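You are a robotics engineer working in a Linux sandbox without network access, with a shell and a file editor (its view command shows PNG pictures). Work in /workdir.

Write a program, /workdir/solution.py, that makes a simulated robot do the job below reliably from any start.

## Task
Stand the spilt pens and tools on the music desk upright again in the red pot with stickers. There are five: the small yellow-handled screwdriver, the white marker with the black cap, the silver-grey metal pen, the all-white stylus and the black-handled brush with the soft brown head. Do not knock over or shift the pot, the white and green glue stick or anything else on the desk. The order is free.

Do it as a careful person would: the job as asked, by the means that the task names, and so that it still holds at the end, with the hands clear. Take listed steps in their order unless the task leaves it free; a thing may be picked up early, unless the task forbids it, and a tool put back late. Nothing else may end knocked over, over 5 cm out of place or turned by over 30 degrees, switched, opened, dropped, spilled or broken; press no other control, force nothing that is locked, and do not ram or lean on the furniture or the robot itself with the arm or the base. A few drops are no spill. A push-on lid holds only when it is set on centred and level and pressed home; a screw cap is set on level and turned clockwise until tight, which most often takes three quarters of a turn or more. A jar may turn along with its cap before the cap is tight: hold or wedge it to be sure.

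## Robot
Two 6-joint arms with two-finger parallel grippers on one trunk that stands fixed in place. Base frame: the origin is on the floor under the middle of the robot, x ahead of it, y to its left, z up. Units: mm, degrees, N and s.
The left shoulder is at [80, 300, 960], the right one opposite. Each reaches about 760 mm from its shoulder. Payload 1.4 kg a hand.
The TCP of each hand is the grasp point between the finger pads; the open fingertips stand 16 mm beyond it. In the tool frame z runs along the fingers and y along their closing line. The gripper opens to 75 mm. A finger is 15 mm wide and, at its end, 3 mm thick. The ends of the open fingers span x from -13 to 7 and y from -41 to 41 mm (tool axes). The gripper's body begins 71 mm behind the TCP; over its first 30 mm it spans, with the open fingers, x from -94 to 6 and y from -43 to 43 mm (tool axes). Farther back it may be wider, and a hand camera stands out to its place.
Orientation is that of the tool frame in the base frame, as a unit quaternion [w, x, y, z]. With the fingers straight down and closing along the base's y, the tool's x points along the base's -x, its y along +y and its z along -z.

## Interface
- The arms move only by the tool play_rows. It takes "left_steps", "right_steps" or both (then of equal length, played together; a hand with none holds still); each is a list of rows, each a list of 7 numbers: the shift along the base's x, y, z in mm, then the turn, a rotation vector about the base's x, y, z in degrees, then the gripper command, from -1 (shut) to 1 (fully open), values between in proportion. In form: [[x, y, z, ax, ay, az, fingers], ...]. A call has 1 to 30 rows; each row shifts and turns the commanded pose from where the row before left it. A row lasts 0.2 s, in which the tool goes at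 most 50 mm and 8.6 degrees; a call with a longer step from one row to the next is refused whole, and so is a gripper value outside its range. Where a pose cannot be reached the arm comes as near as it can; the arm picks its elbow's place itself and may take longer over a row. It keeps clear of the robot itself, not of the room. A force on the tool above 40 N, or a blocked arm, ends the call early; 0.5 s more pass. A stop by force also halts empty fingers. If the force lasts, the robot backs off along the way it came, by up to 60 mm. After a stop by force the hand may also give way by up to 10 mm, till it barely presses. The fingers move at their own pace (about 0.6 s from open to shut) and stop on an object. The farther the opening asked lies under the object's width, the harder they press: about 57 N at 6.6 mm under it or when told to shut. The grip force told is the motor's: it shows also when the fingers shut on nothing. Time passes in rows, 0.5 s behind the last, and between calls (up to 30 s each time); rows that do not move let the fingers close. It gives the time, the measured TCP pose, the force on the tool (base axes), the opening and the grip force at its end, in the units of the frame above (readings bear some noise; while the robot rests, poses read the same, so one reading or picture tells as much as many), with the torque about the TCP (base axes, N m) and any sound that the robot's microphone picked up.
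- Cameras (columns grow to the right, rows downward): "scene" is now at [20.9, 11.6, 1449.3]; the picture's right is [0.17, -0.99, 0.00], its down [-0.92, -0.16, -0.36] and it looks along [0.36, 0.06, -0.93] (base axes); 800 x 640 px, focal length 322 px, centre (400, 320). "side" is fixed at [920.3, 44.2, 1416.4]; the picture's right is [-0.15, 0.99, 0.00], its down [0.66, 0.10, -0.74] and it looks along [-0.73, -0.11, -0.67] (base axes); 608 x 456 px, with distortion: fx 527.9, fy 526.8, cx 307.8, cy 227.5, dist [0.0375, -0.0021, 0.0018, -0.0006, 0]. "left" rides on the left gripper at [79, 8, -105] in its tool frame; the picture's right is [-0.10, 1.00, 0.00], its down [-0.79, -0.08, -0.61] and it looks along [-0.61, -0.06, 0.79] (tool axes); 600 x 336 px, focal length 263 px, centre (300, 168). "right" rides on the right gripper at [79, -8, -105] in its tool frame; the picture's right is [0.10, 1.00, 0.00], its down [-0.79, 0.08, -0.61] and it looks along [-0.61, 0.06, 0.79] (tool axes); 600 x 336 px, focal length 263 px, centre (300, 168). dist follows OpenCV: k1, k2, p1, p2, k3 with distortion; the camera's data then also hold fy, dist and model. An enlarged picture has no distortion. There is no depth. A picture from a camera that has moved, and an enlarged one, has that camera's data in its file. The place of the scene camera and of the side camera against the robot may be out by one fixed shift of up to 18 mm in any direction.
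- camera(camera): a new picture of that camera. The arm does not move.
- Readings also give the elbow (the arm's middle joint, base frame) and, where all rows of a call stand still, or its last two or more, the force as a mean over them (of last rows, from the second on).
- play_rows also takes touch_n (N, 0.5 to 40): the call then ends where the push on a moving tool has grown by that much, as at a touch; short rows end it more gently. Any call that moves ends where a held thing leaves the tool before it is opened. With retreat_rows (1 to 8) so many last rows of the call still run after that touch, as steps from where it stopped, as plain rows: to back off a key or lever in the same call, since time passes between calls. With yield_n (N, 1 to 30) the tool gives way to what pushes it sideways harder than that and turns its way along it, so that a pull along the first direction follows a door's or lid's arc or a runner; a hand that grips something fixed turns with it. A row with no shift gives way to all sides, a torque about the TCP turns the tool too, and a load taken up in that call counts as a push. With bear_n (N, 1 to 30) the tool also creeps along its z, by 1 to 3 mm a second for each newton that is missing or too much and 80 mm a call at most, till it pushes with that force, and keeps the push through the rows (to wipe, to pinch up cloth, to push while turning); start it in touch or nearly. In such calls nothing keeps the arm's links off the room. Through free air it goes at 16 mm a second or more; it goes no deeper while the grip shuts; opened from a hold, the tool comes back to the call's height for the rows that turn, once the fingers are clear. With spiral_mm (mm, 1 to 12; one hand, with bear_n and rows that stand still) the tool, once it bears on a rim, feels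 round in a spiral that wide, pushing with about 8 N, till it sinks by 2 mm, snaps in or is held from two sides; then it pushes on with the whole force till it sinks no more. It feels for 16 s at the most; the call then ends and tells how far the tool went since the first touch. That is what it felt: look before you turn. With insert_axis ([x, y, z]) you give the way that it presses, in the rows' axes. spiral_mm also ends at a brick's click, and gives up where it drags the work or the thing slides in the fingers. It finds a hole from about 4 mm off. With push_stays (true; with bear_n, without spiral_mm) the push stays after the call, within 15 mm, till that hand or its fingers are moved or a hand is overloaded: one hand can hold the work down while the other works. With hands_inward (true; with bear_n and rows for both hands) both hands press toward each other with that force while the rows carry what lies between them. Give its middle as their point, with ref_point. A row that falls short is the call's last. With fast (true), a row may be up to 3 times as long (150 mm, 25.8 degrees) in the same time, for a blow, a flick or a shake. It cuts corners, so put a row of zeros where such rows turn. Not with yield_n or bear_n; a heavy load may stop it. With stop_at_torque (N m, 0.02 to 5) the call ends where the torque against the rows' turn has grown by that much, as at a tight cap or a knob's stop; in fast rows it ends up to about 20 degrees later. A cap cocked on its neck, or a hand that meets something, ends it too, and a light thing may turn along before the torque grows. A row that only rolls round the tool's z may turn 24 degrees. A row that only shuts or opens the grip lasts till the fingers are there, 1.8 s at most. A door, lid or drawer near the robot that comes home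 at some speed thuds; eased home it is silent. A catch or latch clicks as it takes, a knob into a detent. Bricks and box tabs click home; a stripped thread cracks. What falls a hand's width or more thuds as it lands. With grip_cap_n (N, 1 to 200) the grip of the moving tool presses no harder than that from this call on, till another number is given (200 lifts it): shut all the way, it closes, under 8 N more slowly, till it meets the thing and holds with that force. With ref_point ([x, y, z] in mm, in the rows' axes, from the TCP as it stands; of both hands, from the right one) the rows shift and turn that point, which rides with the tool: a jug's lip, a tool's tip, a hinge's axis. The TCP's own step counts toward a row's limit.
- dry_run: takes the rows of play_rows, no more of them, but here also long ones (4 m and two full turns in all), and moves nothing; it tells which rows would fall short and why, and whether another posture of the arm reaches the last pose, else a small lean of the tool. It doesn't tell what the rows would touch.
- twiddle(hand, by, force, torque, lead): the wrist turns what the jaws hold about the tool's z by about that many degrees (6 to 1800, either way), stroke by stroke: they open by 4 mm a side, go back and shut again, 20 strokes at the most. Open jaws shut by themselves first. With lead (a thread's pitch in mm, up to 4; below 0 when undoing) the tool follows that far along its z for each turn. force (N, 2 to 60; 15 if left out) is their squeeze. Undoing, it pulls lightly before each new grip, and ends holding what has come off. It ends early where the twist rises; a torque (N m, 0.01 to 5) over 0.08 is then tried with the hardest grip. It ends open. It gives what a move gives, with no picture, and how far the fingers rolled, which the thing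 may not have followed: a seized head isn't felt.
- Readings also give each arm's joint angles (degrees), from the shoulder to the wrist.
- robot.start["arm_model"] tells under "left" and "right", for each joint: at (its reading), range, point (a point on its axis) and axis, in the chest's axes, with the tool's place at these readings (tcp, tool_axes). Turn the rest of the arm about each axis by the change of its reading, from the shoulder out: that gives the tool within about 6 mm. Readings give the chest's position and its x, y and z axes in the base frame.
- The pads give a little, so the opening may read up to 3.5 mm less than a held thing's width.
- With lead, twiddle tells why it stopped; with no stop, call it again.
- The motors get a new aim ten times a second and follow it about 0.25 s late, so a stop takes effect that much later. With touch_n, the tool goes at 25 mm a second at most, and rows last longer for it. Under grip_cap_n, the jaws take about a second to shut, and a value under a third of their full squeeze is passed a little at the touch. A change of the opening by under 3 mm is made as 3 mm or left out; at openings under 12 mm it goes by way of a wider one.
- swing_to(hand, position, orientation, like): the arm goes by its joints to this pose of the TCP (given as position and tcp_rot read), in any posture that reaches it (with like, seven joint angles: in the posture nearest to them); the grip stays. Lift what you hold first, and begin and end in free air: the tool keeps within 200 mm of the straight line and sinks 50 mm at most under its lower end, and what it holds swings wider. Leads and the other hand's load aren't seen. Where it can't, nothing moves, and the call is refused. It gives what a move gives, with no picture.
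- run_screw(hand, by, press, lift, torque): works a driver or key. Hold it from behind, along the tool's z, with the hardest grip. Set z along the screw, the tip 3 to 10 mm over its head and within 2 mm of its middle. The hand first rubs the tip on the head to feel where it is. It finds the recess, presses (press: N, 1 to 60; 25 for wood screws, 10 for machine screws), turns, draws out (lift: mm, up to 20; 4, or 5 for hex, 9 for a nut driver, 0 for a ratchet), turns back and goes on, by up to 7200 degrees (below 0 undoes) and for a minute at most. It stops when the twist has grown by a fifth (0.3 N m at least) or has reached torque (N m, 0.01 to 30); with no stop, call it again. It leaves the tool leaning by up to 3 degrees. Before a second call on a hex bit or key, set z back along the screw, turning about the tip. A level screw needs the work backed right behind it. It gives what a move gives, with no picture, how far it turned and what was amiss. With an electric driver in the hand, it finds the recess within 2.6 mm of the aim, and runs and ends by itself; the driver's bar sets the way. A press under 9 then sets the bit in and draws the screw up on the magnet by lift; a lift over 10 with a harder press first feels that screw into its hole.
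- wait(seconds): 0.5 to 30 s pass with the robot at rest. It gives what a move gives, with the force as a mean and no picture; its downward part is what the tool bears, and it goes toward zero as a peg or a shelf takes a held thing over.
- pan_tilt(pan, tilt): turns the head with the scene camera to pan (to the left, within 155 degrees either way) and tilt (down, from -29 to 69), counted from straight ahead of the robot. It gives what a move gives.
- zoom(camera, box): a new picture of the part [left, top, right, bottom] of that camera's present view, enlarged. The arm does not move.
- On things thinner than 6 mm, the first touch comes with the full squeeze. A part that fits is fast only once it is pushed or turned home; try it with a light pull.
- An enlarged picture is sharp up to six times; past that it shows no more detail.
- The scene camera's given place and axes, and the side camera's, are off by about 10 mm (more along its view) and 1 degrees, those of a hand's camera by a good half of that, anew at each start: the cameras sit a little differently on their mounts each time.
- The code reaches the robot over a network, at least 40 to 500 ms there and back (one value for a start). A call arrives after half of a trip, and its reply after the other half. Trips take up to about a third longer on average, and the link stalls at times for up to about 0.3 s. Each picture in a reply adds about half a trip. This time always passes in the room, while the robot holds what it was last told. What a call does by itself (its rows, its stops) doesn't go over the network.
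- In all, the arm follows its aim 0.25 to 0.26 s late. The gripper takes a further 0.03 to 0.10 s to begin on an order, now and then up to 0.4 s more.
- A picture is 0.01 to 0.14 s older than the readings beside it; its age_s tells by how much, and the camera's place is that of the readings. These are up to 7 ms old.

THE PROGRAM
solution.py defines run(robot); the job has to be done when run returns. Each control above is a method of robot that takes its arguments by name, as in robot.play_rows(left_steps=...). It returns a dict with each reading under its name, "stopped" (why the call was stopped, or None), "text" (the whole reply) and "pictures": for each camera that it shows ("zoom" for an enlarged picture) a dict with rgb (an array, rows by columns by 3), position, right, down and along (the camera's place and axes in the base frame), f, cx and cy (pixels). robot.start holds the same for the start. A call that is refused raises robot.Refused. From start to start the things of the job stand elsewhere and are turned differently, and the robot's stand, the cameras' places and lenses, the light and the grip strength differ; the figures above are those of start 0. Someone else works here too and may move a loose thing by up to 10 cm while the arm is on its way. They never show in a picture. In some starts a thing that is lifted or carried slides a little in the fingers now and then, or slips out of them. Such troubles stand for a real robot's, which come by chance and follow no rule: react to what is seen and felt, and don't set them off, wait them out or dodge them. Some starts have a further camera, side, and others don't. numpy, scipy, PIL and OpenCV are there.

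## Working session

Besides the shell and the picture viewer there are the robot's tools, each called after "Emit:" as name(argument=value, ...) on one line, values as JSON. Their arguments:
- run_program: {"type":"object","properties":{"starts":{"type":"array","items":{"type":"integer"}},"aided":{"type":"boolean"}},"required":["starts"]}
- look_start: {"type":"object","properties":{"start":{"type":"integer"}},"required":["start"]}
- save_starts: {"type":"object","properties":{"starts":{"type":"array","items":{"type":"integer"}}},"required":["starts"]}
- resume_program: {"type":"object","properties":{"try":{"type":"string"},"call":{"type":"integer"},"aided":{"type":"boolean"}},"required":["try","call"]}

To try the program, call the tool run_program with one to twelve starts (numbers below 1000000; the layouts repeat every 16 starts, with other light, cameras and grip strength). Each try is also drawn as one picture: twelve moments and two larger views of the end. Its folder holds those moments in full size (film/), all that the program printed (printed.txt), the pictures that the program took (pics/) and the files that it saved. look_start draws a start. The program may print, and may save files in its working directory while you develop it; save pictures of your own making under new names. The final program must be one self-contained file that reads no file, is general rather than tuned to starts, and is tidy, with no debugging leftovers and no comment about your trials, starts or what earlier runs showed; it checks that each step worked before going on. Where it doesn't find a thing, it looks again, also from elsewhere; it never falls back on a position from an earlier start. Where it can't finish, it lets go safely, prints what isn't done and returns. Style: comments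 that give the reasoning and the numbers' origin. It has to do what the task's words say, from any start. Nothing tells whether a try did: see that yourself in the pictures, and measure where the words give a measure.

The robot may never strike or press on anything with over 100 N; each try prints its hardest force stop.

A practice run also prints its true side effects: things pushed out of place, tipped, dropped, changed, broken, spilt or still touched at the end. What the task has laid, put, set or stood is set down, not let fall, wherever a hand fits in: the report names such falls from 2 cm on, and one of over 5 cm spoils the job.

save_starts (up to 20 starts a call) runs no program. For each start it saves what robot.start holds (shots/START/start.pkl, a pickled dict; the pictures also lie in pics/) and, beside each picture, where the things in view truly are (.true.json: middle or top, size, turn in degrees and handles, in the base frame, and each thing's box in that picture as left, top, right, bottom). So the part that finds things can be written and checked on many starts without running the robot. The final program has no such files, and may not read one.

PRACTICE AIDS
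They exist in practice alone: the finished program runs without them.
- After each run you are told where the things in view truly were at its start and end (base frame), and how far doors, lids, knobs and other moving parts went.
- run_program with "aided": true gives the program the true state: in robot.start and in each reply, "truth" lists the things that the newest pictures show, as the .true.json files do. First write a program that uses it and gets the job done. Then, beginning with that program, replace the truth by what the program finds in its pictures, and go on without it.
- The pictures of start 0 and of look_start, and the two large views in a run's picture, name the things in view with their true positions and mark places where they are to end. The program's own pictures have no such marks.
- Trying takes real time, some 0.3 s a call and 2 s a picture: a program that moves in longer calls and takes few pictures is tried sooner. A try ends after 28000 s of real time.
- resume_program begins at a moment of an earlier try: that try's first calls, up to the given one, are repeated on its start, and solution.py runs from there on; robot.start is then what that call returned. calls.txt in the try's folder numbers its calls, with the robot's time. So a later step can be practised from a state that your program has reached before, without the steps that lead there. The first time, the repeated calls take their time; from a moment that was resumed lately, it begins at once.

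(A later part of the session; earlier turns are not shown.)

```bash
cd /workdir && cat parts/c_arm* parts/d_plan*
```

```text
# --------------------------------------------------------------------------
# The arms
# --------------------------------------------------------------------------

# Link sizes, from robot.start["arm_model"].  Joints here: the arm's bearing,
# shoulder, elbow and wrist pitch, the wrist's swing to the left, and the roll.
SHOULDER_OUT, SHOULDER_Z = 20.0, 960.0
UPPER_ARM, FOREARM, WRIST_LINK = 264.0, 252.2, 74.0
FOREARM_ZERO = -103.76                      # the forearm's pitch with shoulder and elbow at 0
WRIST_IN_TOOL = np.array([-45.0, 0.0, -166.0])
JOINT_LOW = np.array([-140.0, -88.0, 2.0, -88.0, -88.0, -118.0])
JOINT_HIGH = np.array([140.0, 118.0, 175.0, 88.0, 88.0, 118.0])
# What a plan keeps in hand at each joint, and of the reach, for the corrections that the cameras call for.
JOINT_MARGIN, REACH_MARGIN = np.array([3.0, 3.0, 3.0, 4.0, 4.0, 8.0]), 15.0
# Friction leaves each joint this far behind its command (from the readings after slow moves).
JOINT_LAG = np.array([0.18, 0.65, 0.52, 0.33, 0.33, 0.24])

FULL_GAP = 75.0
PAD_POINT = np.array([-1.0, 0.0, 10.0])     # tool: where the axis of a pen lies when the tips are on the desk
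TIP_CORNER = np.array([5.0, 0.0, 16.0])     # tool: the corner of the shut fingers that their camera sees foremost


def hand_balls(gap):
    """Centres (tool frame) and radii of balls that cover the hand.

    A finger is a wedge: straight on the camera's side, sloping at 45 degrees
    on the other, and 3 mm thick at its end but 25 mm at its root.
    """
    finger = [(3, 14, 1.5), (-5, 14, 1.5), (4, 4, 2), (-12, 4, 2), (3, -8, 3), (-18, -8, 3), (0, -24, 7), (-27, -22, 7),
              (-3, -44, 11), (-25, -44, 11), (-44, -40, 9), (-62, -54, 10), (-84, -60, 10)]
    balls = [(x, side * (gap / 2 + r), z, r) for x, z, r in finger for side in (-1, 1)]
    balls += [(x, y, -82, 16) for x, y in product((-80, -56, -32, -8), (-29, 0, 29))]      # body
    balls += [(-45, 0, -120, 33), (-45, 0, -155, 33), (-82, 0, -108, 20)]                  # motor
    balls += [(x, 0, -119, 12) for x in (10, 32, 54)] + [(89, 0, -119, 24)]                # camera on its rod
    balls = np.array(balls, float)
    return balls[:, :3], balls[:, 3]


class Arm:
    """One arm: its geometry, and moves that allow for the joints' friction."""

    def __init__(self, robot, side):
        self.robot, self.side = robot, side
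        point = robot.start["arm_model"][side]["point"][0]
        self.base = np.array([point[0], point[1], SHOULDER_Z])
        self.read(robot.start)
        self.home = self.joints.copy()
        self.command = self.joints.copy()       # as far as it is known
        self.opening = FULL_GAP                 # as commanded
        self.load = None                        # the Thing it holds, in the tool frame
        self.camera_shift = np.zeros(3)         # tool: its camera's true place less the given one
        self.map_shift = np.zeros(3)            # add to places on the head's map to get this arm's
        self.sag = 5.0                          # how much lower than read it truly is at the pot
        self.wood = None                        # the desk's colour in its camera

    def read(self, reply):
        w, x, y, z = reply[f"{self.side}_tcp_rot"]
        self.position = np.array(reply[f"{self.side}_position"], float)
        self.rotation = Rotation.from_quat([x, y, z, w]).as_matrix()
        self.gap = reply[f"{self.side}_finger_gap"]
        self.joints = self.solve(self.position, self.rotation)[0]

    def chain(self, joints):
        """TCP, tool axes, elbow, wrist joint and wrist motor for joint angles (..., 6)."""
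        bearing, shoulder, elbow, pitch, swing, roll = (np.radians(joints[..., [n]]) for n in range(6))
        out = level(joints[..., 0])
        left = np.cross(UP, out)
        fore, link = shoulder + elbow + np.radians(FOREARM_ZERO), shoulder + elbow + pitch - np.pi / 2
        elbow_at = self.base + SHOULDER_OUT * out + UPPER_ARM * (np.sin(shoulder) * out + np.cos(shoulder) * UP)
        wrist_at = elbow_at + FOREARM * (np.cos(fore) * out - np.sin(fore) * UP)
        link_axis = np.cos(link) * out - np.sin(link) * UP
        z = np.cos(swing) * link_axis + np.sin(swing) * left
        unrolled_y = np.cos(swing) * left - np.sin(swing) * link_axis
        unrolled_x = np.cross(unrolled_y, z)
        x = np.cos(roll) * unrolled_x + np.sin(roll) * unrolled_y
        rotation = np.stack([x, np.cross(z, x), z], axis=-1)
        centre = wrist_at + WRIST_LINK * link_axis
        return centre - rotation @ WRIST_IN_TOOL, rotation, elbow_at, wrist_at, centre - 45.0 * unrolled_x

    def solve(self, position, rotation):
        """Joint angles for TCP poses, and how many margins are left to the nearest limit (under 0: out of reach)."""
        centre = position + rotation @ WRIST_IN_TOOL - self.base
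        bearing = bearing_of(centre)
        out = level(bearing)
        left = np.cross(UP, out)
        x, z = rotation[..., 0], rotation[..., 2]
        link = np.arctan2(-z[..., 2], (z * out).sum(-1))
        link = np.where(link < -np.pi / 2, link + 2 * np.pi, link)
        swing = np.arcsin(np.clip((z * left).sum(-1), -1, 1))
        link_axis = np.cos(link)[..., None] * out - np.sin(link)[..., None] * UP
        unrolled_y = np.cos(swing)[..., None] * left - np.sin(swing)[..., None] * link_axis
        roll = np.arctan2((x * unrolled_y).sum(-1), (x * np.cross(unrolled_y, z)).sum(-1))
        wrist = centre - WRIST_LINK * link_axis - SHOULDER_OUT * out
        ahead, height = (wrist * out).sum(-1), wrist[..., 2]
        span = np.hypot(ahead, height)
        at_shoulder = np.arccos(np.clip((UPPER_ARM**2 + span**2 - FOREARM**2) / (2 * UPPER_ARM * span), -1, 1))
        at_elbow = np.arccos(np.clip((UPPER_ARM**2 + FOREARM**2 - span**2) / (2 * UPPER_ARM * FOREARM), -1, 1))
        shoulder = np.degrees(np.arctan2(ahead, height) - at_shoulder)
        elbow = 90.0 - FOREARM_ZERO - np.degrees(at_elbow)
        joints = np.stack([bearing, shoulder, elbow, np.degrees(link) + 90.0 - shoulder - elbow,
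                           np.degrees(swing), np.degrees(roll)], axis=-1)
        spare = (np.minimum(joints - JOINT_LOW, JOINT_HIGH - joints) / JOINT_MARGIN).min(axis=-1)
        return joints, np.minimum(spare, (UPPER_ARM + FOREARM - span) / REACH_MARGIN)

    def balls(self, joints, gap, load=None):
        """Centres (..., n, 3) and radii of balls that cover the hand, what it holds, the wrist and the forearm."""
        position, rotation, elbow, wrist, motor = self.chain(joints)
        centres, radii = hand_balls(gap)
        if load is not None:
            centres, radii = (np.concatenate(pair) for pair in zip((centres, radii), load.balls()))
        centres = position[..., None, :] + centres @ np.swapaxes(rotation, -1, -2)
        links = [motor, (motor + wrist) / 2] + [wrist + share * (elbow - wrist) for share in (0, 0.25, 0.5, 0.75, 1)]
        return (np.concatenate([centres, np.stack(links, axis=-2)], axis=-2),
                np.concatenate([radii, [42, 42, 45, 38, 38, 38, 50]]))

    def play(self, steps):
        rows = np.c_[steps, np.full(len(steps), 2.0 * self.opening / FULL_GAP - 1.0)].tolist()
        reply = self.robot.play_rows(**{f"{self.side}_steps": rows})
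        self.read(reply)
        # Lag and a touch together leave the hand under 25 mm from its command.
        short = np.linalg.norm(self.chain(self.command)[0] - self.position) > 30.0
        if reply["stopped"] or short:
            self.command = self.joints.copy()
            raise Setback(f"the {self.side} arm stopped: {reply['stopped'] or 'it fell short'}")

    def follow(self, waypoints, pace=25.0, pressing=False):
        """Go through joint-space waypoints at up to pace mm a row.

        Each joint is commanded past its waypoint by its lag, in the way that it
        is moving.  Afterwards the readings correct what is believed of the
        command, unless the hand may be pressing on something.
        """
        commands, before = [self.command], self.joints
        for joints in waypoints:
            lag = JOINT_LAG * np.clip((joints - before) / 0.12, -1.0, 1.0)
            goal, before = np.clip(joints + lag, JOINT_LOW, JOINT_HIGH), joints
            shifts, turns = (np.linalg.norm(v, axis=1).max() for v in self.steps(np.linspace(commands[-1], goal, 21)))
            count = int(np.ceil(20 * max(shifts / pace, turns / min(7.5, pace / 4), 0.01)))
            commands += list(np.linspace(commands[-1], goal, count + 1)[1:])
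        for first in range(0, len(commands) - 1, 30):
            part = np.array(commands[first:first + 31])
            self.command = part[-1]
            self.play(np.hstack(self.steps(part)))
        if not pressing:
            excess = self.command - self.joints - lag
            slack = JOINT_LAG * 1.2 - abs(lag)
            self.command = self.command - 0.7 * (excess - np.clip(excess, -slack, slack))

    def steps(self, joints):
        """The TCP's shifts and turns from each row of joint angles to the next."""
        positions, rotations = self.chain(joints)[:2]
        turns = Rotation.from_matrix(rotations[1:] @ np.swapaxes(rotations[:-1], 1, 2)).as_rotvec()
        return np.diff(positions, axis=0), np.degrees(turns)

    def line(self, position, rotation=None, pace=15.0, pressing=False):
        """Go straight to a pose."""
        rotation = self.rotation if rotation is None else rotation
        turn = Rotation.from_matrix(rotation @ self.rotation.T).as_rotvec()
        count = int(max(np.linalg.norm(position - self.position) / (0.9 * pace), np.degrees(np.linalg.norm(turn)) / 5)) + 1
        shares = np.linspace(0, 1, count + 1)[1:, None]
        joints, spare = self.solve(self.position + shares * (position - self.position),
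                                   Rotation.from_rotvec(shares * turn).as_matrix() @ self.rotation)
        if spare[-1] < 0 or spare.min() < -0.5:
            raise Setback(f"the {self.side} arm cannot reach {position.round()}")
        self.follow(joints, pace, pressing)

    def withdraw(self, shift):
        """Shift the hand as nearly as its joints allow, without turning it more than they need."""
        shares = np.linspace(0, 1, int(np.linalg.norm(shift) / 10.0) + 2)[1:, None]
        joints = self.solve(self.position + shares * shift, np.broadcast_to(self.rotation, (len(shares), 3, 3)))[0]
        self.follow(np.clip(joints, JOINT_LOW + 1.0, JOINT_HIGH - 1.0), pace=12.0)

    def lower(self, position, rotation, heights, way=UP):
        """Go down through some heights over a pose, until something bears the hand; then ease off.

        The joints are soft, about 0.7 N a mm, so a touch shows as the hand
        lagging behind, long before the force tells.  Friction alone may leave
        it up to 7 mm behind, but then it keeps sinking.  Gives whether it touched.
        """
        for height in heights:
            before = self.position[2]
            self.line(position + height * way, rotation, pace=9.0, pressing=True)
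            lag, sunk = self.position[2] - (position[2] + height), before - self.position[2]
            note("down", lag=lag, sunk=sunk, height=height, arm=self)
            if lag > 9.0 or lag > max(4.5, 2.0 * sunk):
                self.follow([self.joints], pressing=True)
                return True
        return False

    def holds(self):
        return self.load is not None and self.gap > 3.0

    def held(self):
        """The load where the readings have it."""
        return Thing(self.load.kind, self.position + self.rotation @ self.load.foot, self.rotation @ self.load.axis)

    def set_fingers(self, gap):
        self.opening = gap
        self.play(np.zeros((2, 6)))

    def look(self, at_desk=True):
        """A view from the hand's camera.  Where it is of the desk, the hand itself is marked as hidden."""
        picture = self.robot.camera(camera=self.side)["pictures"][self.side]
        view = View(picture, None if at_desk else self.wood)
        self.wood = view.wood
        view.origin = view.origin + self.rotation @ self.camera_shift
        if not at_desk:
            return view
        for side in (-1, 1):
            finger = [(x, side * (self.gap / 2 + y), z) for x, z, thick in
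                      ((6, 17, 4), (-7, 17, 4), (7, -45, 23), (-60, -45, 23)) for y in (0, thick)]
            view.seen[view.outline(self.position + finger @ self.rotation.T, 2)] = 0
        view.seen[view.outline(self.position + grid((-94, 7), (-65, 65), (-55, -75)) @ self.rotation.T, 2)] = 0
        return view


# --------------------------------------------------------------------------
# Planning
# --------------------------------------------------------------------------

PLATE_FRONT, PLATE_TOP = 135.0, 900.0       # the plate that the robot's shoulders stand on
FILLED_POT_TOP = POT_FLOOR_Z + 140.0        # how high the pens in it stand
HOVER = 70.0                                # over a grip: where the hand first looks at it
TIP_OVER_RIM = 45.0                         # of a carried thing; with its hand level, an arm may be 30 mm too low
# The robot keeps the middle of a gripper's body this far ahead of itself (from dry runs).
BODY_IN_TOOL, BODY_LEAST_X = np.array([-45.0, 0.0, -85.0]), 222.0

# A pen comes to rest with its lower end at the pot's wall, leaning across the middle.  Stood side by side along
# the near wall, all lean to the far side, and each leaves the way in free for the next.  From the pot's axis:
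FOOT_PLACES = np.array([(-22, 0, 0), (-20, 12, 0), (-20, -12, 0), (-10, 21, 0), (-10, -21, 0)], float)
FAR_SIDE = np.array([22.0, 0.0, 0.0])
RELEASE = 12.0                              # by how much the fingers open in the pot

# A pose has a slack of 1 with these margins; they cover the errors that are left after a look.
FIRM_MARGIN, LOOSE_MARGIN = 15.0, 4.0


class Desk:
    """The head camera's map: the pot, the things that lie about, and the room between all that stands there."""

    def __init__(self, view, in_pot, filled, earlier=None):
        self.view, self.filled = view, filled
        self.pot = find_pot(view)
        if self.pot is None:
            raise Setback("the pot is not in view")
        known = view.outline(pot_corners(self.pot, filled), 3)
        view.seen[known] = 0
        self.glue = find_glue(view)
        if self.glue is None and earlier is not None:
            self.glue = earlier.glue        # the things in the pot may have come to hide it
        if self.glue is not None:
            known |= view.outline(glue_corners(self.glue), 5)
        view.seen[known] = 0
        # It takes better evidence to believe that a thing has left the pot.
        self.lying = [thing for thing, score in find_lying(view, KINDS) if thing.kind.name not in in_pot or score > 0.7]
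        for thing in self.lying:
            for centre, radius in zip(*thing.balls()):
                known |= view.outline(centre + ring(radius + 6.0, 0.0, np.arange(0, 360, 45)), 1)

        def on_map(image):
< truncated lines 261-318 >
...IUS + 4.0, FILLED_POT_TOP))
        if self.glue is not None:
            gaps.append(column(from_axis(self.glue) - GLUE_RADIUS - 5.0, DESK_Z + GLUE_HEIGHT))
        return np.min(gaps, axis=0)

    def to_loose(self, points, but):
        """Distances to the things that lie about, but for the kind given."""
        gaps = np.full(points.shape[:-1], 1000.0)
        for thing in self.lying:
            if but is None or thing.kind.name != but.name:
                along = np.clip((points - thing.foot) @ thing.axis, 0, thing.kind.length)
                radius = np.interp(along, *np.transpose([((a + b) / 2, d / 2) for a, b, d, _ in thing.kind.parts]))
                gaps = np.minimum(gaps, np.linalg.norm(points - thing.at(along), axis=-1) - radius)
        return gaps

    def slack(self, arm, position, rotation, gap, kind, pot_open=False):
        """How well the arm, which is to hold this kind, can be at some poses: 1 or more with all margins kept."""
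        joints, spare = arm.solve(position, rotation)
        slack = np.array(np.minimum(spare, ((position + rotation @ BODY_IN_TOOL)[..., 0] - BODY_LEAST_X) / FIRM_MARGIN))
        within = slack > 0
        centres, radii = arm.balls(joints[within], gap)
        points = centres - arm.map_shift
        over_desk = np.where(radii > 7.0, points[..., 2] - DESK_Z, np.inf)      # the fingers' ends may touch it
        firm = np.minimum(self.to_firm(points, pot_open), over_desk) - radii
        loose = self.to_loose(points, kind) - radii
        room = np.minimum(firm / FIRM_MARGIN, loose / LOOSE_MARGIN).min(axis=-1)
        slack[within] = np.minimum(slack[within], room)
        return slack


@dataclass(frozen=True)
class Grip:
    """A way to hold a lying thing, with the hand's camera toward its lower end."""
    arm: Arm
    flipped: bool       # whether the thing's top counts as its lower end
    at: float           # from the lower end
    tilt: float         # of the fingers from straight down, toward the lower end
    roll: float         # about the thing's axis
    play: float         # between the thing and each finger as they come down
    skew: float = 0.0   # of the hand about the vertical, in a tight spot; the closing fingers turn the thing as far

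    def girth(self, thing):
        """The fingers slope back over the next 20 mm, where the thing may be thicker."""
        return max(thing.kind.diameter(self.at), thing.kind.diameter(self.at + 20.0))

    def gap(self, thing):
        skew = np.radians(abs(self.skew))
        return min(self.girth(thing) / np.cos(skew) + 34.0 * np.tan(skew) + 2.0 * self.play, FULL_GAP)

    def square(self):
        return replace(self, skew=0.0)

    def facing(self, thing):
        return thing.reversed() if self.flipped else thing

    def pose(self, thing, height=0.0):
        """The TCP's pose for a thing (or many) that already faces the right way."""
        x = -level(thing.bearing + self.skew)
        upright = np.stack([x, np.cross(-UP, x), np.broadcast_to(-UP, x.shape)], axis=-1)
        rotation = upright @ turned((1, 0, 0), self.roll) @ turned((0, 1, 0), self.tilt)
        point = thing.at(self.at) * (1, 1, 0) + (DESK_Z + 6.0 + height) * UP
        return point - rotation @ PAD_POINT, rotation

    def aside(self, thing):
        """How far the arm now is to one side of its pose for a thing."""
        return abs((self.pose(thing)[0] - self.arm.position) @ np.cross(UP, thing.axis))

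    def load(self, thing):
        """The thing in the tool frame, once it is held."""
        position, rotation = self.square().pose(thing)
        return Thing(thing.kind, (thing.foot - position) @ rotation, thing.axis @ rotation)

    def merit(self, desk, thing):
        """The least slack on the way down (2 is plenty), less a little for a narrow gap or an odd angle."""
        thing = self.facing(thing).shifted(self.arm.map_shift)
        slack = np.min([desk.slack(self.arm, *self.pose(thing, height), self.gap(thing), thing.kind)
                        for height in (0.0, HOVER / 2, HOVER)], axis=0)
        if self.skew:
            centres, radii = thing.balls()
            swept = np.array([(centres - thing.at(self.at)) @ turned(UP, share * self.skew).T for share in (0.5, 1.0)])
            swept += thing.at(self.at) - self.arm.map_shift
            slack = min(slack, (np.minimum(desk.to_firm(swept), desk.to_loose(swept, thing.kind)) - radii).min() / 8.0)
        oddness = abs(self.tilt - 12.0) / 100 + abs(self.roll) / 60 + (10.0 - self.play) / 25 + abs(self.skew) / 150
        return soft_limit(slack) - oddness


@dataclass(frozen=True)
class Standing:
    """A way to hold a thing in the pot."""
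    place: int          # among FOOT_PLACES
    azimuth: float      # where the fingers point
    lean: float         # of the thing's top, toward the far side
    drop: float         # of its lower end to the pot's floor, since a tip that presses on it drags the pot along

    @property
    def axis(self):
        return unit(UP + np.tan(np.radians(self.lean)) * unit(FAR_SIDE - FOOT_PLACES[self.place]))

    @property
    def way(self):
        """The lower end's line, for each mm of height.  It is steeper: through the mouth's middle, clear of the others' tops."""
        return UP + np.tan(np.radians(8.0)) * unit(FAR_SIDE - FOOT_PLACES[self.place])

    def rotation(self, load):
        def frame(axis, ahead):
            sideways = unit(np.cross(axis, ahead))
            return np.stack([axis, sideways, np.cross(axis, sideways)], axis=-1)

        return frame(self.axis, level(self.azimuth)) @ frame(load.axis, np.array([0.0, 0.0, 1.0])).T

    def foot(self, over_rim=None):
        """The thing's lower end from the middle of the rim: at the last, or at some height on its way there."""
        foot = FOOT_PLACES[self.place] + (POT_FLOOR_Z + self.drop - POT_RIM_Z) * UP
        return foot if over_rim is None else foot + (over_rim - foot[2]) * self.way


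def soft_limit(slack):
    """Slack counts in full up to 1, and by a third from there to 2.5."""
    return np.minimum(slack, 1.0) + np.clip(slack - 1.0, 0.0, 1.5) / 3


def best_standing(desk, arm, load, count):
    """The best way for an arm to stand its load in the pot after count others, and its merit."""
    options = [Standing(count, *values) for values in product(range(-90, 91, 10), (9.0, 14.0, 19.0), (6.0, 11.0))]
    rotations = np.array([option.rotation(load) for option in options])
    rim = desk.pot + POT_RIM_Z * UP + arm.map_shift
    positions, raised = (rim + [option.foot(height) for option in options] - rotations @ load.foot
                         for height in (None, TIP_OVER_RIM))
    gap = load.kind.diameter(load.kind.grip) + RELEASE
    slack = np.min([desk.slack(arm, where, rotations, gap, load.kind, pot_open=True)
                    for where in (positions, (positions + raised) / 2, raised)], axis=0)
    # The head must see the thing's lower half past the arm.
    centres, radii = arm.balls(arm.solve(raised, rotations)[0], 10.0)
    eye = desk.view.origin + arm.map_shift
    sights = unit(raised + np.array([rotations @ load.at(s) for s in (0.0, 30.0, 60.0)]) - eye)[:, :, None]
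    in_sight = (np.linalg.norm(np.cross(centres - eye, sights), axis=-1) - radii).min(axis=(0, 2)) / 12.0
    merits = soft_limit(np.minimum(slack, in_sight)) - [abs(o.lean - 13.0) / 40 + (o.drop - 6.0) / 40 + abs(o.azimuth) / 600
                                                        for o in options]
    return options[np.argmax(merits)], merits.max()


def pot_grips(desk, arms, thing, count):
    """The grips at a thing's upper end from which it can be stood in the pot, each with that step's merit."""
    grips = []
    for arm, tilt in product(arms, (-10.0, 0.0, 10.0, 20.0)):
        grip = Grip(arm, False, thing.kind.grip, tilt, 0.0, 10.0)
        merit = best_standing(desk, arm, grip.load(thing), count)[1]
        if merit > 0:
            grips += [(replace(grip, flipped=flipped, roll=roll, play=play), merit) for flipped, roll, play in
                      product((False, True)[:1 + thing.kind.either_way], (0.0, -8.0, 8.0), (10.0, 6.0))]
    return grips


def joint_merit(*merits):
    """The worst step counts most."""
    return 0.75 * np.min(merits, axis=0) + 0.25 * np.mean(merits, axis=0)


def shunned(grip, thing, failed):
    """What a grip loses in merit because ones much like it have failed.  Those are (arm, point, axis) each."""
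    thing = grip.facing(thing)
    return 0.3 * sum(arm is grip.arm and np.linalg.norm(point - thing.at(grip.at)) < 20.0 and axis @ thing.axis > 0.7
                     for arm, point, axis in failed)


def plan_direct(desk, arms, thing, count, failed):
    """The best grip to take a thing straight to the pot, no place to lay it first, and the merit."""
    rated = [(grip, grip.merit(desk, thing), merit) for grip, merit in pot_grips(desk, arms, thing, count)]
    plans = [(grip, None, joint_merit(first, then) - shunned(grip, thing, failed)) for grip, first, then in rated if first > 0]
    return max(plans, key=lambda plan: plan[2], default=(None, None, -np.inf))


def free_places(desk, thing):
    """Many places (as one Thing) where a thing could lie on bare wood, and the room round each."""
    options = grid(np.arange(240, 620, 20), np.arange(-200, 240, 20), np.arange(0, 360, 15))
    axes = level(options[:, 2])
    feet = np.c_[options[:, :2], np.full(len(options), thing.foot[2])] - axes * thing.kind.length / 2
    room = np.min([np.minimum(desk.at(desk.to_cover, feet + s * axes), desk.to_firm(feet + s * axes))
                   - thing.kind.diameter(s) / 2 for s in np.linspace(0, thing.kind.length, 9)], axis=0)
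    best = np.argsort(-room)[:1500]
    best = best[room[best] > 8.0]
    return Thing(thing.kind, feet[best], axes[best]), room[best]


def plan_move(desk, arms, thing, count, failed):
    """The best grip, and place, to lay a thing down where it can be taken to the pot; and their merit."""
    places, room = free_places(desk, thing)
    onward = [(grip, merit) for grip, merit in pot_grips(desk, arms, thing, count) if grip.roll == 0 and grip.play > 8]
    if len(room) == 0 or not onward:
        return None, None, -np.inf
    then = np.max([np.minimum(grip.merit(desk, places), merit) for grip, merit in onward], axis=0)
    then = np.minimum(then, soft_limit(room / 22.0))
    best = np.argsort(-then)[:300]
    places, then = Thing(thing.kind, places.foot[best], places.axis[best]), then[best]
    length = thing.kind.length
    holds = [s for s in np.arange(22.0, length - 11.0, 12.0)
             if thing.kind.diameter(s - 6.0) > 8.5 and thing.kind.diameter(s + 6.0) < 20.0]
    stances = [*product((0.0, -8.0, 8.0), (10.0, 6.0), (0.0,)), *product((0.0,), (9.0,), (-45.0, -25.0, 25.0, 45.0))]
    grips = [Grip(arm, flipped, length - at if flipped else at, tilt, *stance) for arm, flipped, at, tilt, stance in
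             product(arms, (False, True), holds, (-25.0, -10.0, 0.0, 10.0, 20.0), stances)]
    # A grip near the middle keeps the thing level.
    first = np.array([grip.merit(desk, thing) - abs(grip.at - length / 2) / 600 for grip in grips])
    losses = np.array([shunned(grip, thing, failed) for grip in grips])
    plans = [(None, None, -np.inf)]
    for arm, flipped in product(arms, (False, True)):
        for n in [n for n in np.argsort(losses - first) if grips[n].arm is arm and grips[n].flipped == flipped][:4]:
            steps = np.full(len(then), first[n]), grips[n].square().merit(desk, places), then
            merits = joint_merit(*steps) - np.linalg.norm(places.middle - thing.middle, axis=1) / 3000 - losses[n]
            merits[np.min(steps, axis=0) < 0] = -np.inf
            best = np.argmax(merits)
            plans.append((grips[n], Thing(thing.kind, places.foot[best], places.axis[best]), merits[best]))
    return max(plans, key=lambda plan: plan[2])


def plan_path(desk, arm, goal):
    """Joint waypoints from where the arm is to a goal, by way of two points in between.

    The two are found by drawing many at random, ever closer round the best so
    far.  A path costs by its length and by how near it comes to anything.  As
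    the pot may be moved meanwhile, a hand rises over its height before it goes
    far; but a load, in case it slips, no higher than its way's higher end.
    """
    shares = np.linspace(0, 1, 8, endpoint=False)[:, None]
    kind = None if arm.load is None else arm.load.kind

    def paths(vias):
        stops = [np.broadcast_to(arm.joints, vias[:, 0].shape), vias[:, 0], vias[:, 1],
                 np.broadcast_to(goal, vias[:, 0].shape)]
        legs = [a[:, None] + shares * (b - a)[:, None] for a, b in zip(stops, stops[1:])]
        return np.concatenate(legs + [stops[-1][:, None]], axis=1)

    def lowest(centres, radii):
        return (centres[..., 2] - radii).min(axis=-1)

    ends = np.array([arm.joints, goal])
    cruise = (FILLED_POT_TOP if desk.filled else POT_RIM_Z) + 20.0
    if arm.load is not None:
        cruise = min(cruise, lowest(*arm.balls(ends, arm.gap, arm.load)).max())

    def judge(joints):
        centres, radii = arm.balls(joints, max(arm.gap, arm.opening), arm.load)
        points = centres - arm.map_shift
        room = (np.min([desk.to_firm(points), desk.to_loose(points, kind), points[..., 2] - DESK_Z], axis=0)
                - radii).min(axis=-1)
        position, rotation = arm.chain(joints)[:2]
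        room = np.minimum(room, (position + rotation @ BODY_IN_TOOL)[..., 0] - BODY_LEAST_X + 10.0)
        near = np.maximum(45.0 - room, 0.0) ** 2 / 40
        if arm.load is not None:
            middle = position + rotation @ arm.load.middle - arm.map_shift
            near += np.maximum(desk.at(desk.beyond, middle) + 50.0, 0) / 10 + (middle[..., 2] - DESK_Z) / 200
        low = np.maximum(cruise - lowest(centres, radii), 0.0) / 8
        steps = np.linalg.norm(np.diff(centres, axis=1), axis=-1).max(axis=-1)
        across = np.linalg.norm(np.diff(position[..., :2], axis=1), axis=-1)
        near, low = ((v[:, 1:] + v[:, :-1]) / 2 for v in (near, low))
        return (steps * (1.0 + near) + steps ** 2 / 60 + across * low).sum(axis=1), room

    random = np.random.default_rng(0)
    positions, rotations = arm.chain(ends)[:2]
    rises = np.maximum(cruise - lowest(*arm.balls(ends, arm.gap, arm.load)), 0.0)
    seeds = np.array([np.linspace(*ends, 4)[1:3], arm.solve(positions + rises[:, None] * UP, rotations)[0]])
    for spread in (14.0, 10.0, 6.0, 4.0, 2.0):
        vias = seeds + spread * random.normal(size=(90 // len(seeds), *seeds.shape)) * (0.7, 0.7, 1.0, 1.2, 1.0, 1.0)
        vias = np.clip(np.concatenate([*vias, seeds]), JOINT_LOW + JOINT_MARGIN, JOINT_HIGH - JOINT_MARGIN)
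        costs, room = judge(paths(vias))
        seeds, room = vias[[np.argmin(costs)]], room[np.argmin(costs)]
    if room.min() < min(10.0, room[0] - 3.0, room[-1] - 3.0):
        raise Setback(f"the {arm.side} arm has no free way")
    return paths(seeds)[0, 2::2]
```

```bash
cd /workdir && cat parts/e_job* parts/z_dev*; cat mk.sh lg.sh ins.sh
```

```text
# --------------------------------------------------------------------------
# The job
# --------------------------------------------------------------------------

HEAD_PAN, HEAD_TILT = 0.0, 58.0     # puts the work space in the middle of the head's picture
LOOK_Z = POT_RIM_Z + 50.0           # of the TCP for a first look: over all things, however the map errs
GOOD_ENOUGH = 0.55                  # a plan's merit: some 8 mm from what stands, 2 mm from what lies
TOUCH_DOWN = np.arange(4.0, -25.0, -4.0)     # heights over the desk, as read, at which to feel for it
LOOK_OVER_RIM = 45.0                # of the fingers, where their camera is about level with the rim
MAX_STEPS = 20
# The short screwdriver is best put in first and the brush, whose head is in the way, last.
TURNS = (("screwdriver",), ("marker", "metal pen", "stylus"), ("brush",))


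def note(*args, **kwargs):
    pass


class Job:
    def __init__(self, robot):
        self.robot = robot
        self.arms = [Arm(robot, "right"), Arm(robot, "left")]
        self.bearings = {}          # for each arm that has got them: its first map_shift
        self.in_pot = set()         # names
        self.failed = []            # the grips that led to a setback
        self.desk = None
        self.pot_spot = None        # the middle of the pot's close-ups
        self.pot_before = None      # the close-up of the last survey
        robot.pan_tilt(pan=HEAD_PAN, tilt=HEAD_TILT)
        self.wide = View(robot.camera(camera="scene")["pictures"]["scene"])

    # ---- looking from the head ----

    def enlarged(self, corners, wood=None):
        """A view from the head that just takes in the given points."""
        pixels = self.wide.pixels(corners)
        box = [int(v) for v in (*pixels.min(axis=0), *pixels.max(axis=0))]
        return View(self.robot.zoom(camera="scene", box=box)["pictures"]["zoom"], wood)

    def pot_view(self):
        """The pot, and the room over it for a thing that is held there."""
        around = np.arange(0, 360, 90)
        corners = [ring(90.0, POT_RIM_Z, around), ring(70.0, POT_RIM_Z + 120.0, around), ring(70.0, DESK_Z, around)]
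        return self.enlarged(self.pot_spot + np.concatenate(corners), self.desk.view.wood)

    def pot_in(self, view):
        """The pot's axis in a close-up, which must bear out the map."""
        pot = find_pot(view, self.desk.pot)
        if pot is None or np.linalg.norm(pot - self.desk.pot) > 12.0:
            raise Setback("the pot is not where it was")
        return pot

    def survey(self, handled=None):
        """Map the desk, with both arms at home, and see whether the thing last handled is now in the pot."""
        earlier, view = self.desk, self.enlarged(grid((170.0, 760.0), (-230.0, 300.0), (DESK_Z,)))
        self.desk = Desk(view, self.in_pot, bool(self.in_pot) or handled is not None, earlier)
        note("survey", desk=self.desk)
        if self.pot_spot is None or np.linalg.norm(self.desk.pot - self.pot_spot) > 25.0:
            self.pot_spot, self.pot_before = self.desk.pot, None
        before, self.pot_before = self.pot_before, self.pot_view()
        self.in_pot -= self.desk.names()
        gone = set() if handled is None else earlier.names() - self.desk.names()
        if gone and (before is None or added_to_pot(self.pot_before, before, self.desk.pot) > 150.0):
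            # If that thing still lies there, the fingers took its neighbour for it.
            self.in_pot.add(handled.name if handled.name in gone else min(gone))

    # ---- moving ----

    def travel(self, arm, position, rotation):
        joints, spare = arm.solve(position, rotation)
        if spare < 0:
            raise Setback(f"the {arm.side} arm cannot reach {position.round()}")
        arm.follow(plan_path(self.desk, arm, joints), pace=30.0)

    def go_home(self, arm):
        arm.follow(plan_path(self.desk, arm, arm.home), pace=40.0)

    def lookouts(self, arm):
        """Poses well above the desk, the ways that the camera faces from them, and their slack."""
        options = grid(np.arange(300, 560, 20), np.arange(-160, 200, 20), np.arange(-80, 81, 20))
        positions = np.c_[options[:, :2], np.full(len(options), LOOK_Z)]
        ahead = level(options[:, 2])
        rotations = np.stack([-ahead, np.cross(UP, ahead), np.broadcast_to(-UP, ahead.shape)], axis=-1)
        return positions, rotations, ahead, self.desk.slack(arm, positions, rotations, 0.0, None)

    def get_bearings(self, arm):
        """From well above the desk, learn how an arm's camera sits and how far the head's map is out for it."""
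        desk = self.desk
        positions, rotations, ahead, slack = self.lookouts(arm)
        # The camera sees the desk 90 mm past the fingertips, and should find bare wood there.
        behind = positions + 90.0 * ahead
        merits = np.minimum(np.minimum(slack / 2, desk.at(desk.to_cover, behind) / 30), 1.0)
        for thing in desk.lying:
            off = np.linalg.norm((thing.middle - positions + 20.0 * ahead)[:, :2], axis=1)
            merits += 0.1 * ramp(off, 220.0, 60.0)
        arm.set_fingers(0.0)
        for _ in range(3):
            best = np.argmax(merits)
            merits[np.linalg.norm(behind - behind[best], axis=1) < 35.0] = -np.inf
            self.travel(arm, positions[best], rotations[best])
            arm.camera_shift = np.zeros(3)
            view = arm.look()
            shift = find_camera_shift(view, arm.position, arm.rotation)
            note("bearings", arm=arm, view=view, shift=shift)
            if shift is None:
                continue
            view.origin = view.origin + arm.rotation @ shift
            map_shift = find_shift(view, desk.lying, arm.map_shift)
            if map_shift is not None:
                arm.camera_shift, arm.map_shift, self.bearings[arm] = shift, map_shift, map_shift
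                return
        raise Setback(f"the {arm.side} hand's camera does not bear out the map")

    def orient(self):
        """Get the bearings of the arms that have none yet, best while all five things lie there to go by."""
        for arm in self.arms:
            if arm not in self.bearings:
                # The head's own error is the most of a map_shift, so one arm's tells roughly the other's.
                arm.map_shift = next(iter(self.bearings.values()), np.zeros(3))
                try:
                    self.get_bearings(arm)
                except Setback as trouble:
                    print(trouble)
                insist(lambda: self.go_home(arm))
                insist(self.survey)

    def search(self):
        """Look with the hands for things that the head does not see: behind the pot, then over the whole desk."""
        desk = self.desk
        missing = [kind for kind in KINDS if kind.name not in self.in_pot]
        behind_pot = desk.pot + 90.0 * unit(desk.pot)
        for spot, arm in product((behind_pot, np.array([400.0, 40.0, 0.0])), self.arms):
            positions, rotations, ahead, slack = self.lookouts(arm)
            off = np.linalg.norm((positions + 30.0 * ahead - spot - arm.map_shift)[:, :2], axis=1)
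            best = np.argmax(np.minimum(slack, 1.5) - off / 300)
            try:
                arm.set_fingers(FULL_GAP)
                self.travel(arm, positions[best], rotations[best])
                view = arm.look()
                desk.lying = [thing.shifted(-arm.map_shift) for thing, _ in find_lying(view, missing, 0.55)]
                note("search", arm=arm, view=view, found=desk.lying)
            except Setback as trouble:
                print(trouble)
            insist(lambda: self.go_home(arm))
            if desk.lying:
                return

    # ---- taking and laying down ----

    def look_down(self, arm):
        """A view from a hand that is about to go down.  No red must show where the map has free room."""
        view, desk = arm.look(), self.desk
        around = np.arange(0, 360, 30)
        pot = np.concatenate([ring(POT_RADIUS + 30.0, z, around) for z in (DESK_Z, POT_RIM_Z + 10.0)])
        red = view.maps["red"] * ~view.outline(desk.pot + arm.map_shift + pot, 1)
        stray = view.sample(red, MAP_POINTS + arm.map_shift)[(desk.to_clutter > 25.0) & (desk.beyond < 0)].sum() * CELL ** 2
        note("stray", stray=stray)
        if stray > 1000.0:      # mm2; the whole pot covers over 5000
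            raise Setback("the pot is not where it was")
        return view

    def take(self, grip, mapped):
        """Steer the fingers onto a thing by the hand's camera, grip it and lift it."""
        arm = grip.arm
        thing = grip.facing(mapped).shifted(arm.map_shift)
        arm.set_fingers(grip.gap(thing))
        self.travel(arm, *grip.pose(thing, HOVER))
        view = self.look_down(arm)
        seen, score = fit_lying(view, thing, bar_pattern(thing.kind, grip.at - 85.0), grip.at, (28, 28, 9), (4, 2, 3))
        note("hover", arm=arm, view=view, thing=seen, guess=thing, score=score)
        if score < 0.4:
            raise Setback("it is not where it was")
        arm.map_shift = arm.map_shift + seen.at(grip.at) - thing.at(grip.at)
        thing = seen
        # Sideways first, while the hand is still high.
        arm.line(*grip.pose(thing, HOVER - 15.0))
        for height in (30.0, 16.0, 16.0, 16.0):
            arm.line(*grip.pose(thing, height))
            thing = self.sight(grip, thing)
            if height < 20.0 and grip.aside(thing) < 0.4 * grip.play:
                break
        position, rotation = grip.pose(thing)
        if not arm.lower(position, rotation, TOUCH_DOWN) or arm.position[2] > position[2] + 16.0:
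            raise Setback("the fingers do not meet the desk where it should be")
        desk_z = arm.position[2] - position[2]
        thing = self.sight(grip, thing.shifted(desk_z * UP))
        aside = grip.aside(thing)
        if grip.aside(thing) > grip.play + 1.5:
            raise Setback("a finger has come down on it")
        arm.set_fingers(0.0)
        note("gripped", arm=arm, desk_z=desk_z, aside=aside)
        # The pads give by up to 3.5 mm, and the brush tapers.
        if not 0.5 * thing.kind.diameter(grip.at) < arm.gap < grip.girth(thing) + 3.0:
            raise Setback("the fingers missed it")
        # The fingers have centred the thing and turned it parallel to them, but where they hold it is as seen.
        at = (arm.position + arm.rotation @ PAD_POINT - thing.foot) @ thing.axis
        arm.load = replace(grip, at=at).load(thing.shifted(-desk_z * UP))
        arm.withdraw(HOVER * UP)
        note("lifted", arm=arm, at=at)
        if not arm.holds():
            raise Setback("it slipped out of the fingers")

    def sight(self, grip, thing):
        """Look again, from close by, at the stretch of a thing that is to be gripped."""
        view = grip.arm.look()
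        pattern = bar_pattern(thing.kind, grip.at - 62.0, grip.at + 28.0, pitch=3.0)
        seen, score = fit_lying(view, thing, pattern, grip.at, (10, 7, 4), (2, 1, 2))
        note("sight", arm=grip.arm, view=view, thing=seen, guess=thing, score=score)
        if score < 0.35:
            raise Setback("it is no longer under the fingers")
        return seen

    def lay(self, grip, place, look=True):
        """Lay the load down on the desk."""
        arm = grip.arm
        place = grip.facing(place).shifted(arm.map_shift)
        self.travel(arm, *grip.pose(place, HOVER))
        if look:
            self.look_down(arm)
        arm.line(*grip.pose(place, 16.0))
        arm.lower(*grip.pose(place), TOUCH_DOWN)
        arm.set_fingers(grip.gap(place))
        arm.load = None
        arm.withdraw(HOVER * UP)

    # ---- standing a thing in the pot ----

    def aim(self, arm, count):
        """Carry the load over the pot and steer its lower end by the head camera.

        Gives the way to stand it, and the middle of the rim in the arm's frame.
        """
        desk, shift = self.desk, arm.map_shift + arm.sag * UP
        at = float((PAD_POINT - arm.load.foot) @ arm.load.axis)
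        standing = best_standing(desk, arm, arm.load, count)[0]
        rotation = standing.rotation(arm.load)
        over = desk.pot + POT_RIM_Z * UP + standing.foot(TIP_OVER_RIM)
        # It stops short at first: against the pot's empty inside the tip shows best.
        self.travel(arm, over + shift - 20.0 * level(0.0) - rotation @ arm.load.foot, rotation)
        sightings = []
        for _ in range(6):
            view = self.pot_view()
            pot = self.pot_in(view)
            mark_changes(view, self.pot_before)
            sightings.append((view, arm.held().shifted(-shift), arm.rotation[:, 1]))
            held, turn, score = find_held(sightings[-2:], at)
            note("over", arm=arm, view=view, thing=held, score=score, pot=pot, standing=standing, read=arm.held())
            if score < 0.3 or not arm.holds():
                raise Setback("it is not seen over the pot")
            if abs(turn) > 8.0:     # more than the arm's own error: it has turned between the fingers
                axis = turned((0, 1, 0), turn) @ arm.load.axis
                arm.load = Thing(arm.load.kind, arm.load.at(at) - at * axis, axis)
                sightings = []
                standing = best_standing(desk, arm, arm.load, count)[0]
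                rotation = standing.rotation(arm.load)
            rim = pot + POT_RIM_Z * UP + arm.held().foot - held.foot
            position = rim + standing.foot(TIP_OVER_RIM) - rotation @ arm.load.foot
            if np.linalg.norm(position - arm.position) < 10.0 and len(sightings) > 1:
                return standing, rim
            arm.line(position, rotation, pace=10.0)
        raise Setback("its lower end does not settle over the pot")

    def stand(self, arm):
        """Lower the load into the pot, and let go just over its floor."""
        desk = self.desk
        standing, rim = self.aim(arm, len(self.in_pot))
        sight = unit(desk.pot + (POT_RIM_Z + TIP_OVER_RIM) * UP - desk.view.origin)
        pot_axes, measured = np.eye(3), False

        def goal(height=0.0):
            rotation = standing.rotation(arm.load)
            return rim + pot_axes @ standing.foot() + height * standing.way - rotation @ arm.load.foot, rotation

        def over_goal():
            return arm.position[2] - goal()[0][2]

        def sink(to):
            heights = np.linspace(over_goal(), to, max(int((over_goal() - to) / 9.0), 0) + 2)[1:]
            return arm.lower(*goal(), heights, standing.way)

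        # Where its end lands on one of the others, it is drawn up and tried at another place.
        clear = POT_RIM_Z + 20.0 - POT_FLOOR_Z
        for allowed in (16.0, 16.0, 30.0, 30.0):
            arm.line(*goal(clear), pace=10.0)
            touched = False
            for over_rim in (LOOK_OVER_RIM, LOOK_OVER_RIM - 12.0):
                if measured or touched:
                    break
                touched = sink(rim[2] + over_rim - (goal()[0] + goal()[1] @ PAD_POINT)[2])
                if arm.position[2] < rim[2] + LOOK_OVER_RIM + 20.0:
                    found = find_rim(arm.look(at_desk=False), rim, arm.held().foot, sight)
                    if found is not None:
                        (rim, pot_axes), measured, touched = found, True, False
                        note("inside", error=goal(over_goal())[0] - arm.position, over=over_goal(), sag=rim[2] - POT_RIM_Z, arm=arm)
                        # Sideways, head and hand each err by some 7 mm, so the mean of the two is better than either.
                        rim = rim - 0.5 * (goal(over_goal())[0] - arm.position)
                        arm.sag = rim[2] - POT_RIM_Z
                        arm.line(*goal(over_goal()), pace=6.0, pressing=True)
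            # Without that measure, only a touch tells where the floor is.
            touched = touched or sink(0.0 if measured else -25.0)
            over_floor = over_goal() + standing.drop
            note("in", arm=arm, short=over_floor, place=standing.place, touched=touched, view=self.pot_view())
            if over_floor < allowed:
                break
            arm.line(*goal(clear), pace=10.0)
            standing = replace(standing, place=(standing.place + 3) % len(FOOT_PLACES))
        else:
            raise Setback("it does not go down to the pot's floor")
        if not measured:
            self.pot_in(self.pot_view())
        if not arm.holds():
            raise Setback("it slipped out of the fingers")
        arm.set_fingers(arm.gap + RELEASE)
        arm.load = None
        desk.filled = True
        arm.withdraw(10.0 * UP - 5.0 * level(standing.azimuth))
        arm.withdraw(25.0 * UP - 45.0 * level(standing.azimuth))

    # ---- the order of things ----

    def choose(self):
        """The next thing, the grip for it, and where to lay it first (None: it goes straight to the pot)."""
        plans = []
        for names in TURNS:
            for planner, cost in ((plan_direct, 0.0), (plan_move, 0.15)):
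                for thing in (thing for thing in self.desk.lying if thing.kind.name in names):
                    grip, place, merit = planner(self.desk, list(self.bearings), thing, len(self.in_pot), self.failed)
                    plans.append((merit - cost, thing, grip, place))
                note("plans", plans=[(t.kind.name, g, m) for m, t, g, _ in plans])
                merit, *best = max(plans, key=lambda plan: plan[0], default=(-np.inf,))
                if merit >= GOOD_ENOUGH:
                    note("choice", thing=best[0], grip=best[1], place=best[2], merit=merit)
                    return best
        if merit == -np.inf:
            raise Setback("no hand has room to take what is left")
        note("choice", thing=best[0], grip=best[1], place=best[2], merit=merit)
        return best

    def step(self):
        """Bring one thing to the pot, or to a better place; after a setback, leave things safe."""
        thing, grip, place = self.choose()
        arm = grip.arm
        try:
            self.take(grip, thing)
            if place is None:
                self.stand(arm)
            else:
                self.lay(grip.square(), place)
        except Setback as trouble:
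            print(f"{thing.kind.name}: {trouble}")
            note("setback", trouble=trouble, arm=arm)
            self.failed.append((arm, grip.facing(thing).at(grip.at), grip.facing(thing).axis))
            insist(lambda: self.back_off(grip, thing))
            arm.map_shift = self.bearings[arm]
        insist(lambda: self.go_home(arm))
        return thing.kind

    def back_off(self, grip, thing):
        """Get clear of the desk and the pot, and lay what is still held back where it came from."""
        arm = grip.arm
        arm.read(self.robot.wait(seconds=0.5))
        if arm.holds():
            held = arm.held().shifted(-arm.map_shift)
            if np.linalg.norm((held.foot - self.desk.pot)[:2]) < POT_RADIUS + 30.0 and held.axis[2] > 0.7:
                arm.withdraw(max(POT_RIM_Z + TIP_OVER_RIM + arm.sag - held.foot[2], 0.0) * held.axis)
            self.lay(grip, thing, look=False)
        else:
            arm.load = None
            arm.set_fingers(grip.gap(grip.facing(thing)))
            arm.withdraw(max(DESK_Z + HOVER - arm.position[2], 0.0) * UP)

    def work(self):
        insist(self.survey)
        for _ in range(MAX_STEPS):
            if self.desk.lying:
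                self.orient()
            if len(self.in_pot) < len(KINDS) and not self.desk.lying:
                self.search()
            if not self.desk.lying:
                return
            handled = self.step()
            insist(lambda: self.survey(handled))

    def let_go(self):
        """Set down where it is whatever is still held, and lift the hands clear."""
        for arm in self.arms:
            try:
                if arm.holds():
                    lowest = arm.held().balls()[0][:, 2].min()
                    arm.lower(arm.position, arm.rotation, np.arange(-8.0, DESK_Z - lowest - 30.0, -8.0))
                    arm.set_fingers(arm.gap + RELEASE)
                    arm.load = None
                arm.withdraw(max(LOOK_Z - arm.position[2], 0.0) * UP)
            except (Setback, self.robot.Refused) as trouble:
                print(trouble)


def insist(action):
    """Try something up to three times."""
    for _ in range(2):
        try:
            return action()
        except Setback as trouble:
            print(trouble)
    return action()


def run(robot):
    job = Job(robot)
    try:
        job.work()
    except (Setback, robot.Refused) as trouble:
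        print("Giving up:", trouble)
        job.let_go()
    left = [kind.name for kind in KINDS if kind.name not in job.in_pot]
    print("Not in the pot: " + ", ".join(left) if left else "All five stand in the pot.")


# ---- development logging (not part of the final program) ----
import pickle as _pk, time as _tm, traceback as _tb
np.set_printoptions(precision=1, suppress=True, linewidth=200)
_LOG = open("dev.txt", "w"); _N = [0]; _PICS = []; _LAST = {}
def _f(v):
    if isinstance(v, Arm): return f"{v.side[0]} p{v.position} gap{v.gap:.1f} ms{v.map_shift[:2]} q{v.joints.round()}"
    if isinstance(v, Thing): return f"<{v.kind.name[:5]} foot{v.foot} b{v.bearing:.1f} z{v.axis[2]:.2f}>"
    if isinstance(v, Grip): return f"<{v.arm.side[0]} f{int(v.flipped)} at{v.at:.0f} a{v.tilt:.0f} r{v.roll:.0f} p{v.play:.0f}>"
    if isinstance(v, Desk): return f"pot{v.pot[:2]} glue{v.glue} " + " ".join(f"{t.kind.name[:5]}{t.middle[:2].round()}b{t.bearing:.0f}({bar_agreement(v.view, bar_pattern(t.kind), t.foot[None], t.axis[None])[0]:.2f})" for t in v.lying)
    if isinstance(v, (list, tuple)): return "[" + ", ".join(_f(x) for x in v) + "]"
    if isinstance(v, (float, np.floating)): return f"{v:.2f}"
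    return str(v)
def _draw(view, things, pot=None):
    im = np.ascontiguousarray(np.clip(view.rgb, 0, 255).astype(np.uint8)[..., ::-1])
    im[view.seen < 0.5] //= 2
    for t, col in things:
        sw = unit(np.cross(t.axis, t.foot - view.origin))
        for a, b, d, _ in t.kind.parts:
            p = view.pixels([t.at(a) - sw * d / 2, t.at(a) + sw * d / 2, t.at(b) + sw * d / 2, t.at(b) - sw * d / 2])
            cv2.polylines(im, [(p * 8).round().astype(np.int32)], True, col, 1, cv2.LINE_AA, 3)
        cv2.circle(im, tuple(view.pixels(t.foot).round().astype(int).tolist()), 2, (0, 0, 255), -1)
    if pot is not None:
        cv2.polylines(im, [(view.pixels(pot + ring(44, 860, np.arange(0, 360, 10))) * 8).round().astype(np.int32)], True, (255, 255, 0), 1, cv2.LINE_AA, 3)
    return im
def note(tag, **kw):
    view = kw.pop("view", None); name = ""; case = kw.pop("case", None)
    if view is not None and _PICS: _PICS[-1].update(tag=tag, origin=view.origin, wood=view.wood, case=case)
    if "desk" in kw: view = kw["desk"].view
    if view is not None:
        _N[0] += 1; name = f"d{_N[0]:03d}_{tag}.jpg"
        things = [(t, (255, 0, 255)) for t in (kw["desk"].lying if "desk" in kw else [kw["thing"]] if kw.get("thing") else [])]
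        im = _draw(view, things, kw["desk"].pot if "desk" in kw else kw.get("pot"))
        if "rim" in kw:
            c, T = kw.pop("rim")
            for r, z in ((44, 0), (42.5, -40)): cv2.polylines(im, [(view.pixels(c + ring(r, z, np.arange(0, 360, 10)) @ T.T) * 8).round().astype(np.int32)], True, (255, 255, 0), 1, cv2.LINE_AA, 3)
        cv2.imwrite(name, im)
    print(f"#{_LAST.get('n',0)} t{_LAST.get('t',0):.0f}", tag, name[:4], " ".join(f"{k}={_f(v)}" for k, v in kw.items()), file=_LOG, flush=True)
class _Spy:
    def __init__(s, r): s.r = r; s.start = r.start; s.Refused = r.Refused; _LAST["n"] = 0
    def __getattr__(s, name):
        def call(**kw):
            rep = getattr(s.r, name)(**kw); _LAST["n"] += 1; _LAST["t"] = rep.get("time_s", _LAST.get("t", 0)) or 0
            if "right_position" in rep: _LAST["read"] = {k: v for k, v in rep.items() if k not in ("pictures", "text", "truth")}
            for cam, p in (rep.get("pictures") or {}).items():
                q = dict(p); q["rgb"] = cv2.imencode(".png", p["rgb"])[1]
                _PICS.append(dict(n=_LAST["n"], cam=kw.get("camera"), pic=q, read=_LAST.get("read"), truth=rep.get("truth")))
            if rep.get("truth") and name in ("zoom", "camera"):
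                names = ("pen pot", "make-up brush", "small screwdriver", "fine marker", "steel pen", "stylus")
                pot = _LAST["pot"] = next((t["centre"] for t in rep["truth"] if t["name"] == "pen pot"), _LAST.get("pot", [0, 0, 0]))
                up = [f"POT {pot[0]:.0f},{pot[1]:.0f}" if t["name"] == "pen pot" else f"{t['name'].split()[-1][:5]} {t['centre'][0]-pot[0]:.0f},{t['centre'][1]-pot[1]:.0f} t{min(t['tilt'],180-t['tilt']) if 'brush' not in t['name'] else 90-t['tilt']} f{t['foot_top_z'][0]:.0f}" for t in rep["truth"] if t["name"] in names and t["centre"][2] > 790 and np.abs(np.subtract(_LAST.get(t["name"], [0, 0, 0]), t["centre"])).max() > (0 if t["name"] == "pen pot" else 1.5)]
                _LAST.update({t["name"]: t.get("centre") for t in rep["truth"]})
                if up: print("  TRUE", "; ".join(up), file=_LOG, flush=True)
            if rep.get("stopped") or "sound" in str(rep.get("text", "")).lower(): print("  !!", name, rep.get("stopped"), [l for l in str(rep.get("text")).splitlines() if "sound" in l.lower()], file=_LOG, flush=True)
            return rep
        return call
_run = run
def run(robot):
    try: _run(_Spy(robot))
    except Exception:
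        _tb.print_exc(file=_LOG); print(_tb.format_exc()[-400:])
    finally:
        _LOG.flush(); _pk.dump(_PICS, open("pics.pkl", "wb"))
#!/bin/bash
cd /workdir; cat parts/a_head.py parts/b_vision.py parts/c_arm.py parts/d_plan.py parts/e_job.py parts/z_dev.py > solution.py; python3 -m py_compile solution.py
#!/bin/bash
# lg.sh run pattern [width]
grep -E "$2" runs/$1/dev.txt | sed -E 's/standing=Standing//; s/ q\[[^]]*\]//; s/ ms\[[^]]*\]//; s/ +/ /g; s/\[ /[/g; s/ \]/]/g; s/azimuth=/az/; s/ read=<[a-z]+ / rd</; s/ guess=<[^>]*>//' | cut -c1-${3:-200}
#!/bin/bash
# compact insertion log
grep -E "choice|inside| in |TRUE|setback|rim |!!" runs/$1/dev.txt | sed -E 's/ t[0-9]+ (choice|inside|in|rim|setback)/ \1/; s/arm=(.) p.*q\[[^]]*\]/\1/; s/thing=<(\w+)[^>]*>/\1/; s/place=<[^>]*>/MOVE/; s/place=None//; s/ +/ /g; s/\[ /[/g; s/ \]/]/g; s/coarse=\[[^]]*\] //; s/touched=False//; s/ grip=/ /' | awk '/choice/{printf "\n"} {printf "%s |",$0}' | sed 's/ TRUE//g' | cut -c1-${2:-700}; echo
```

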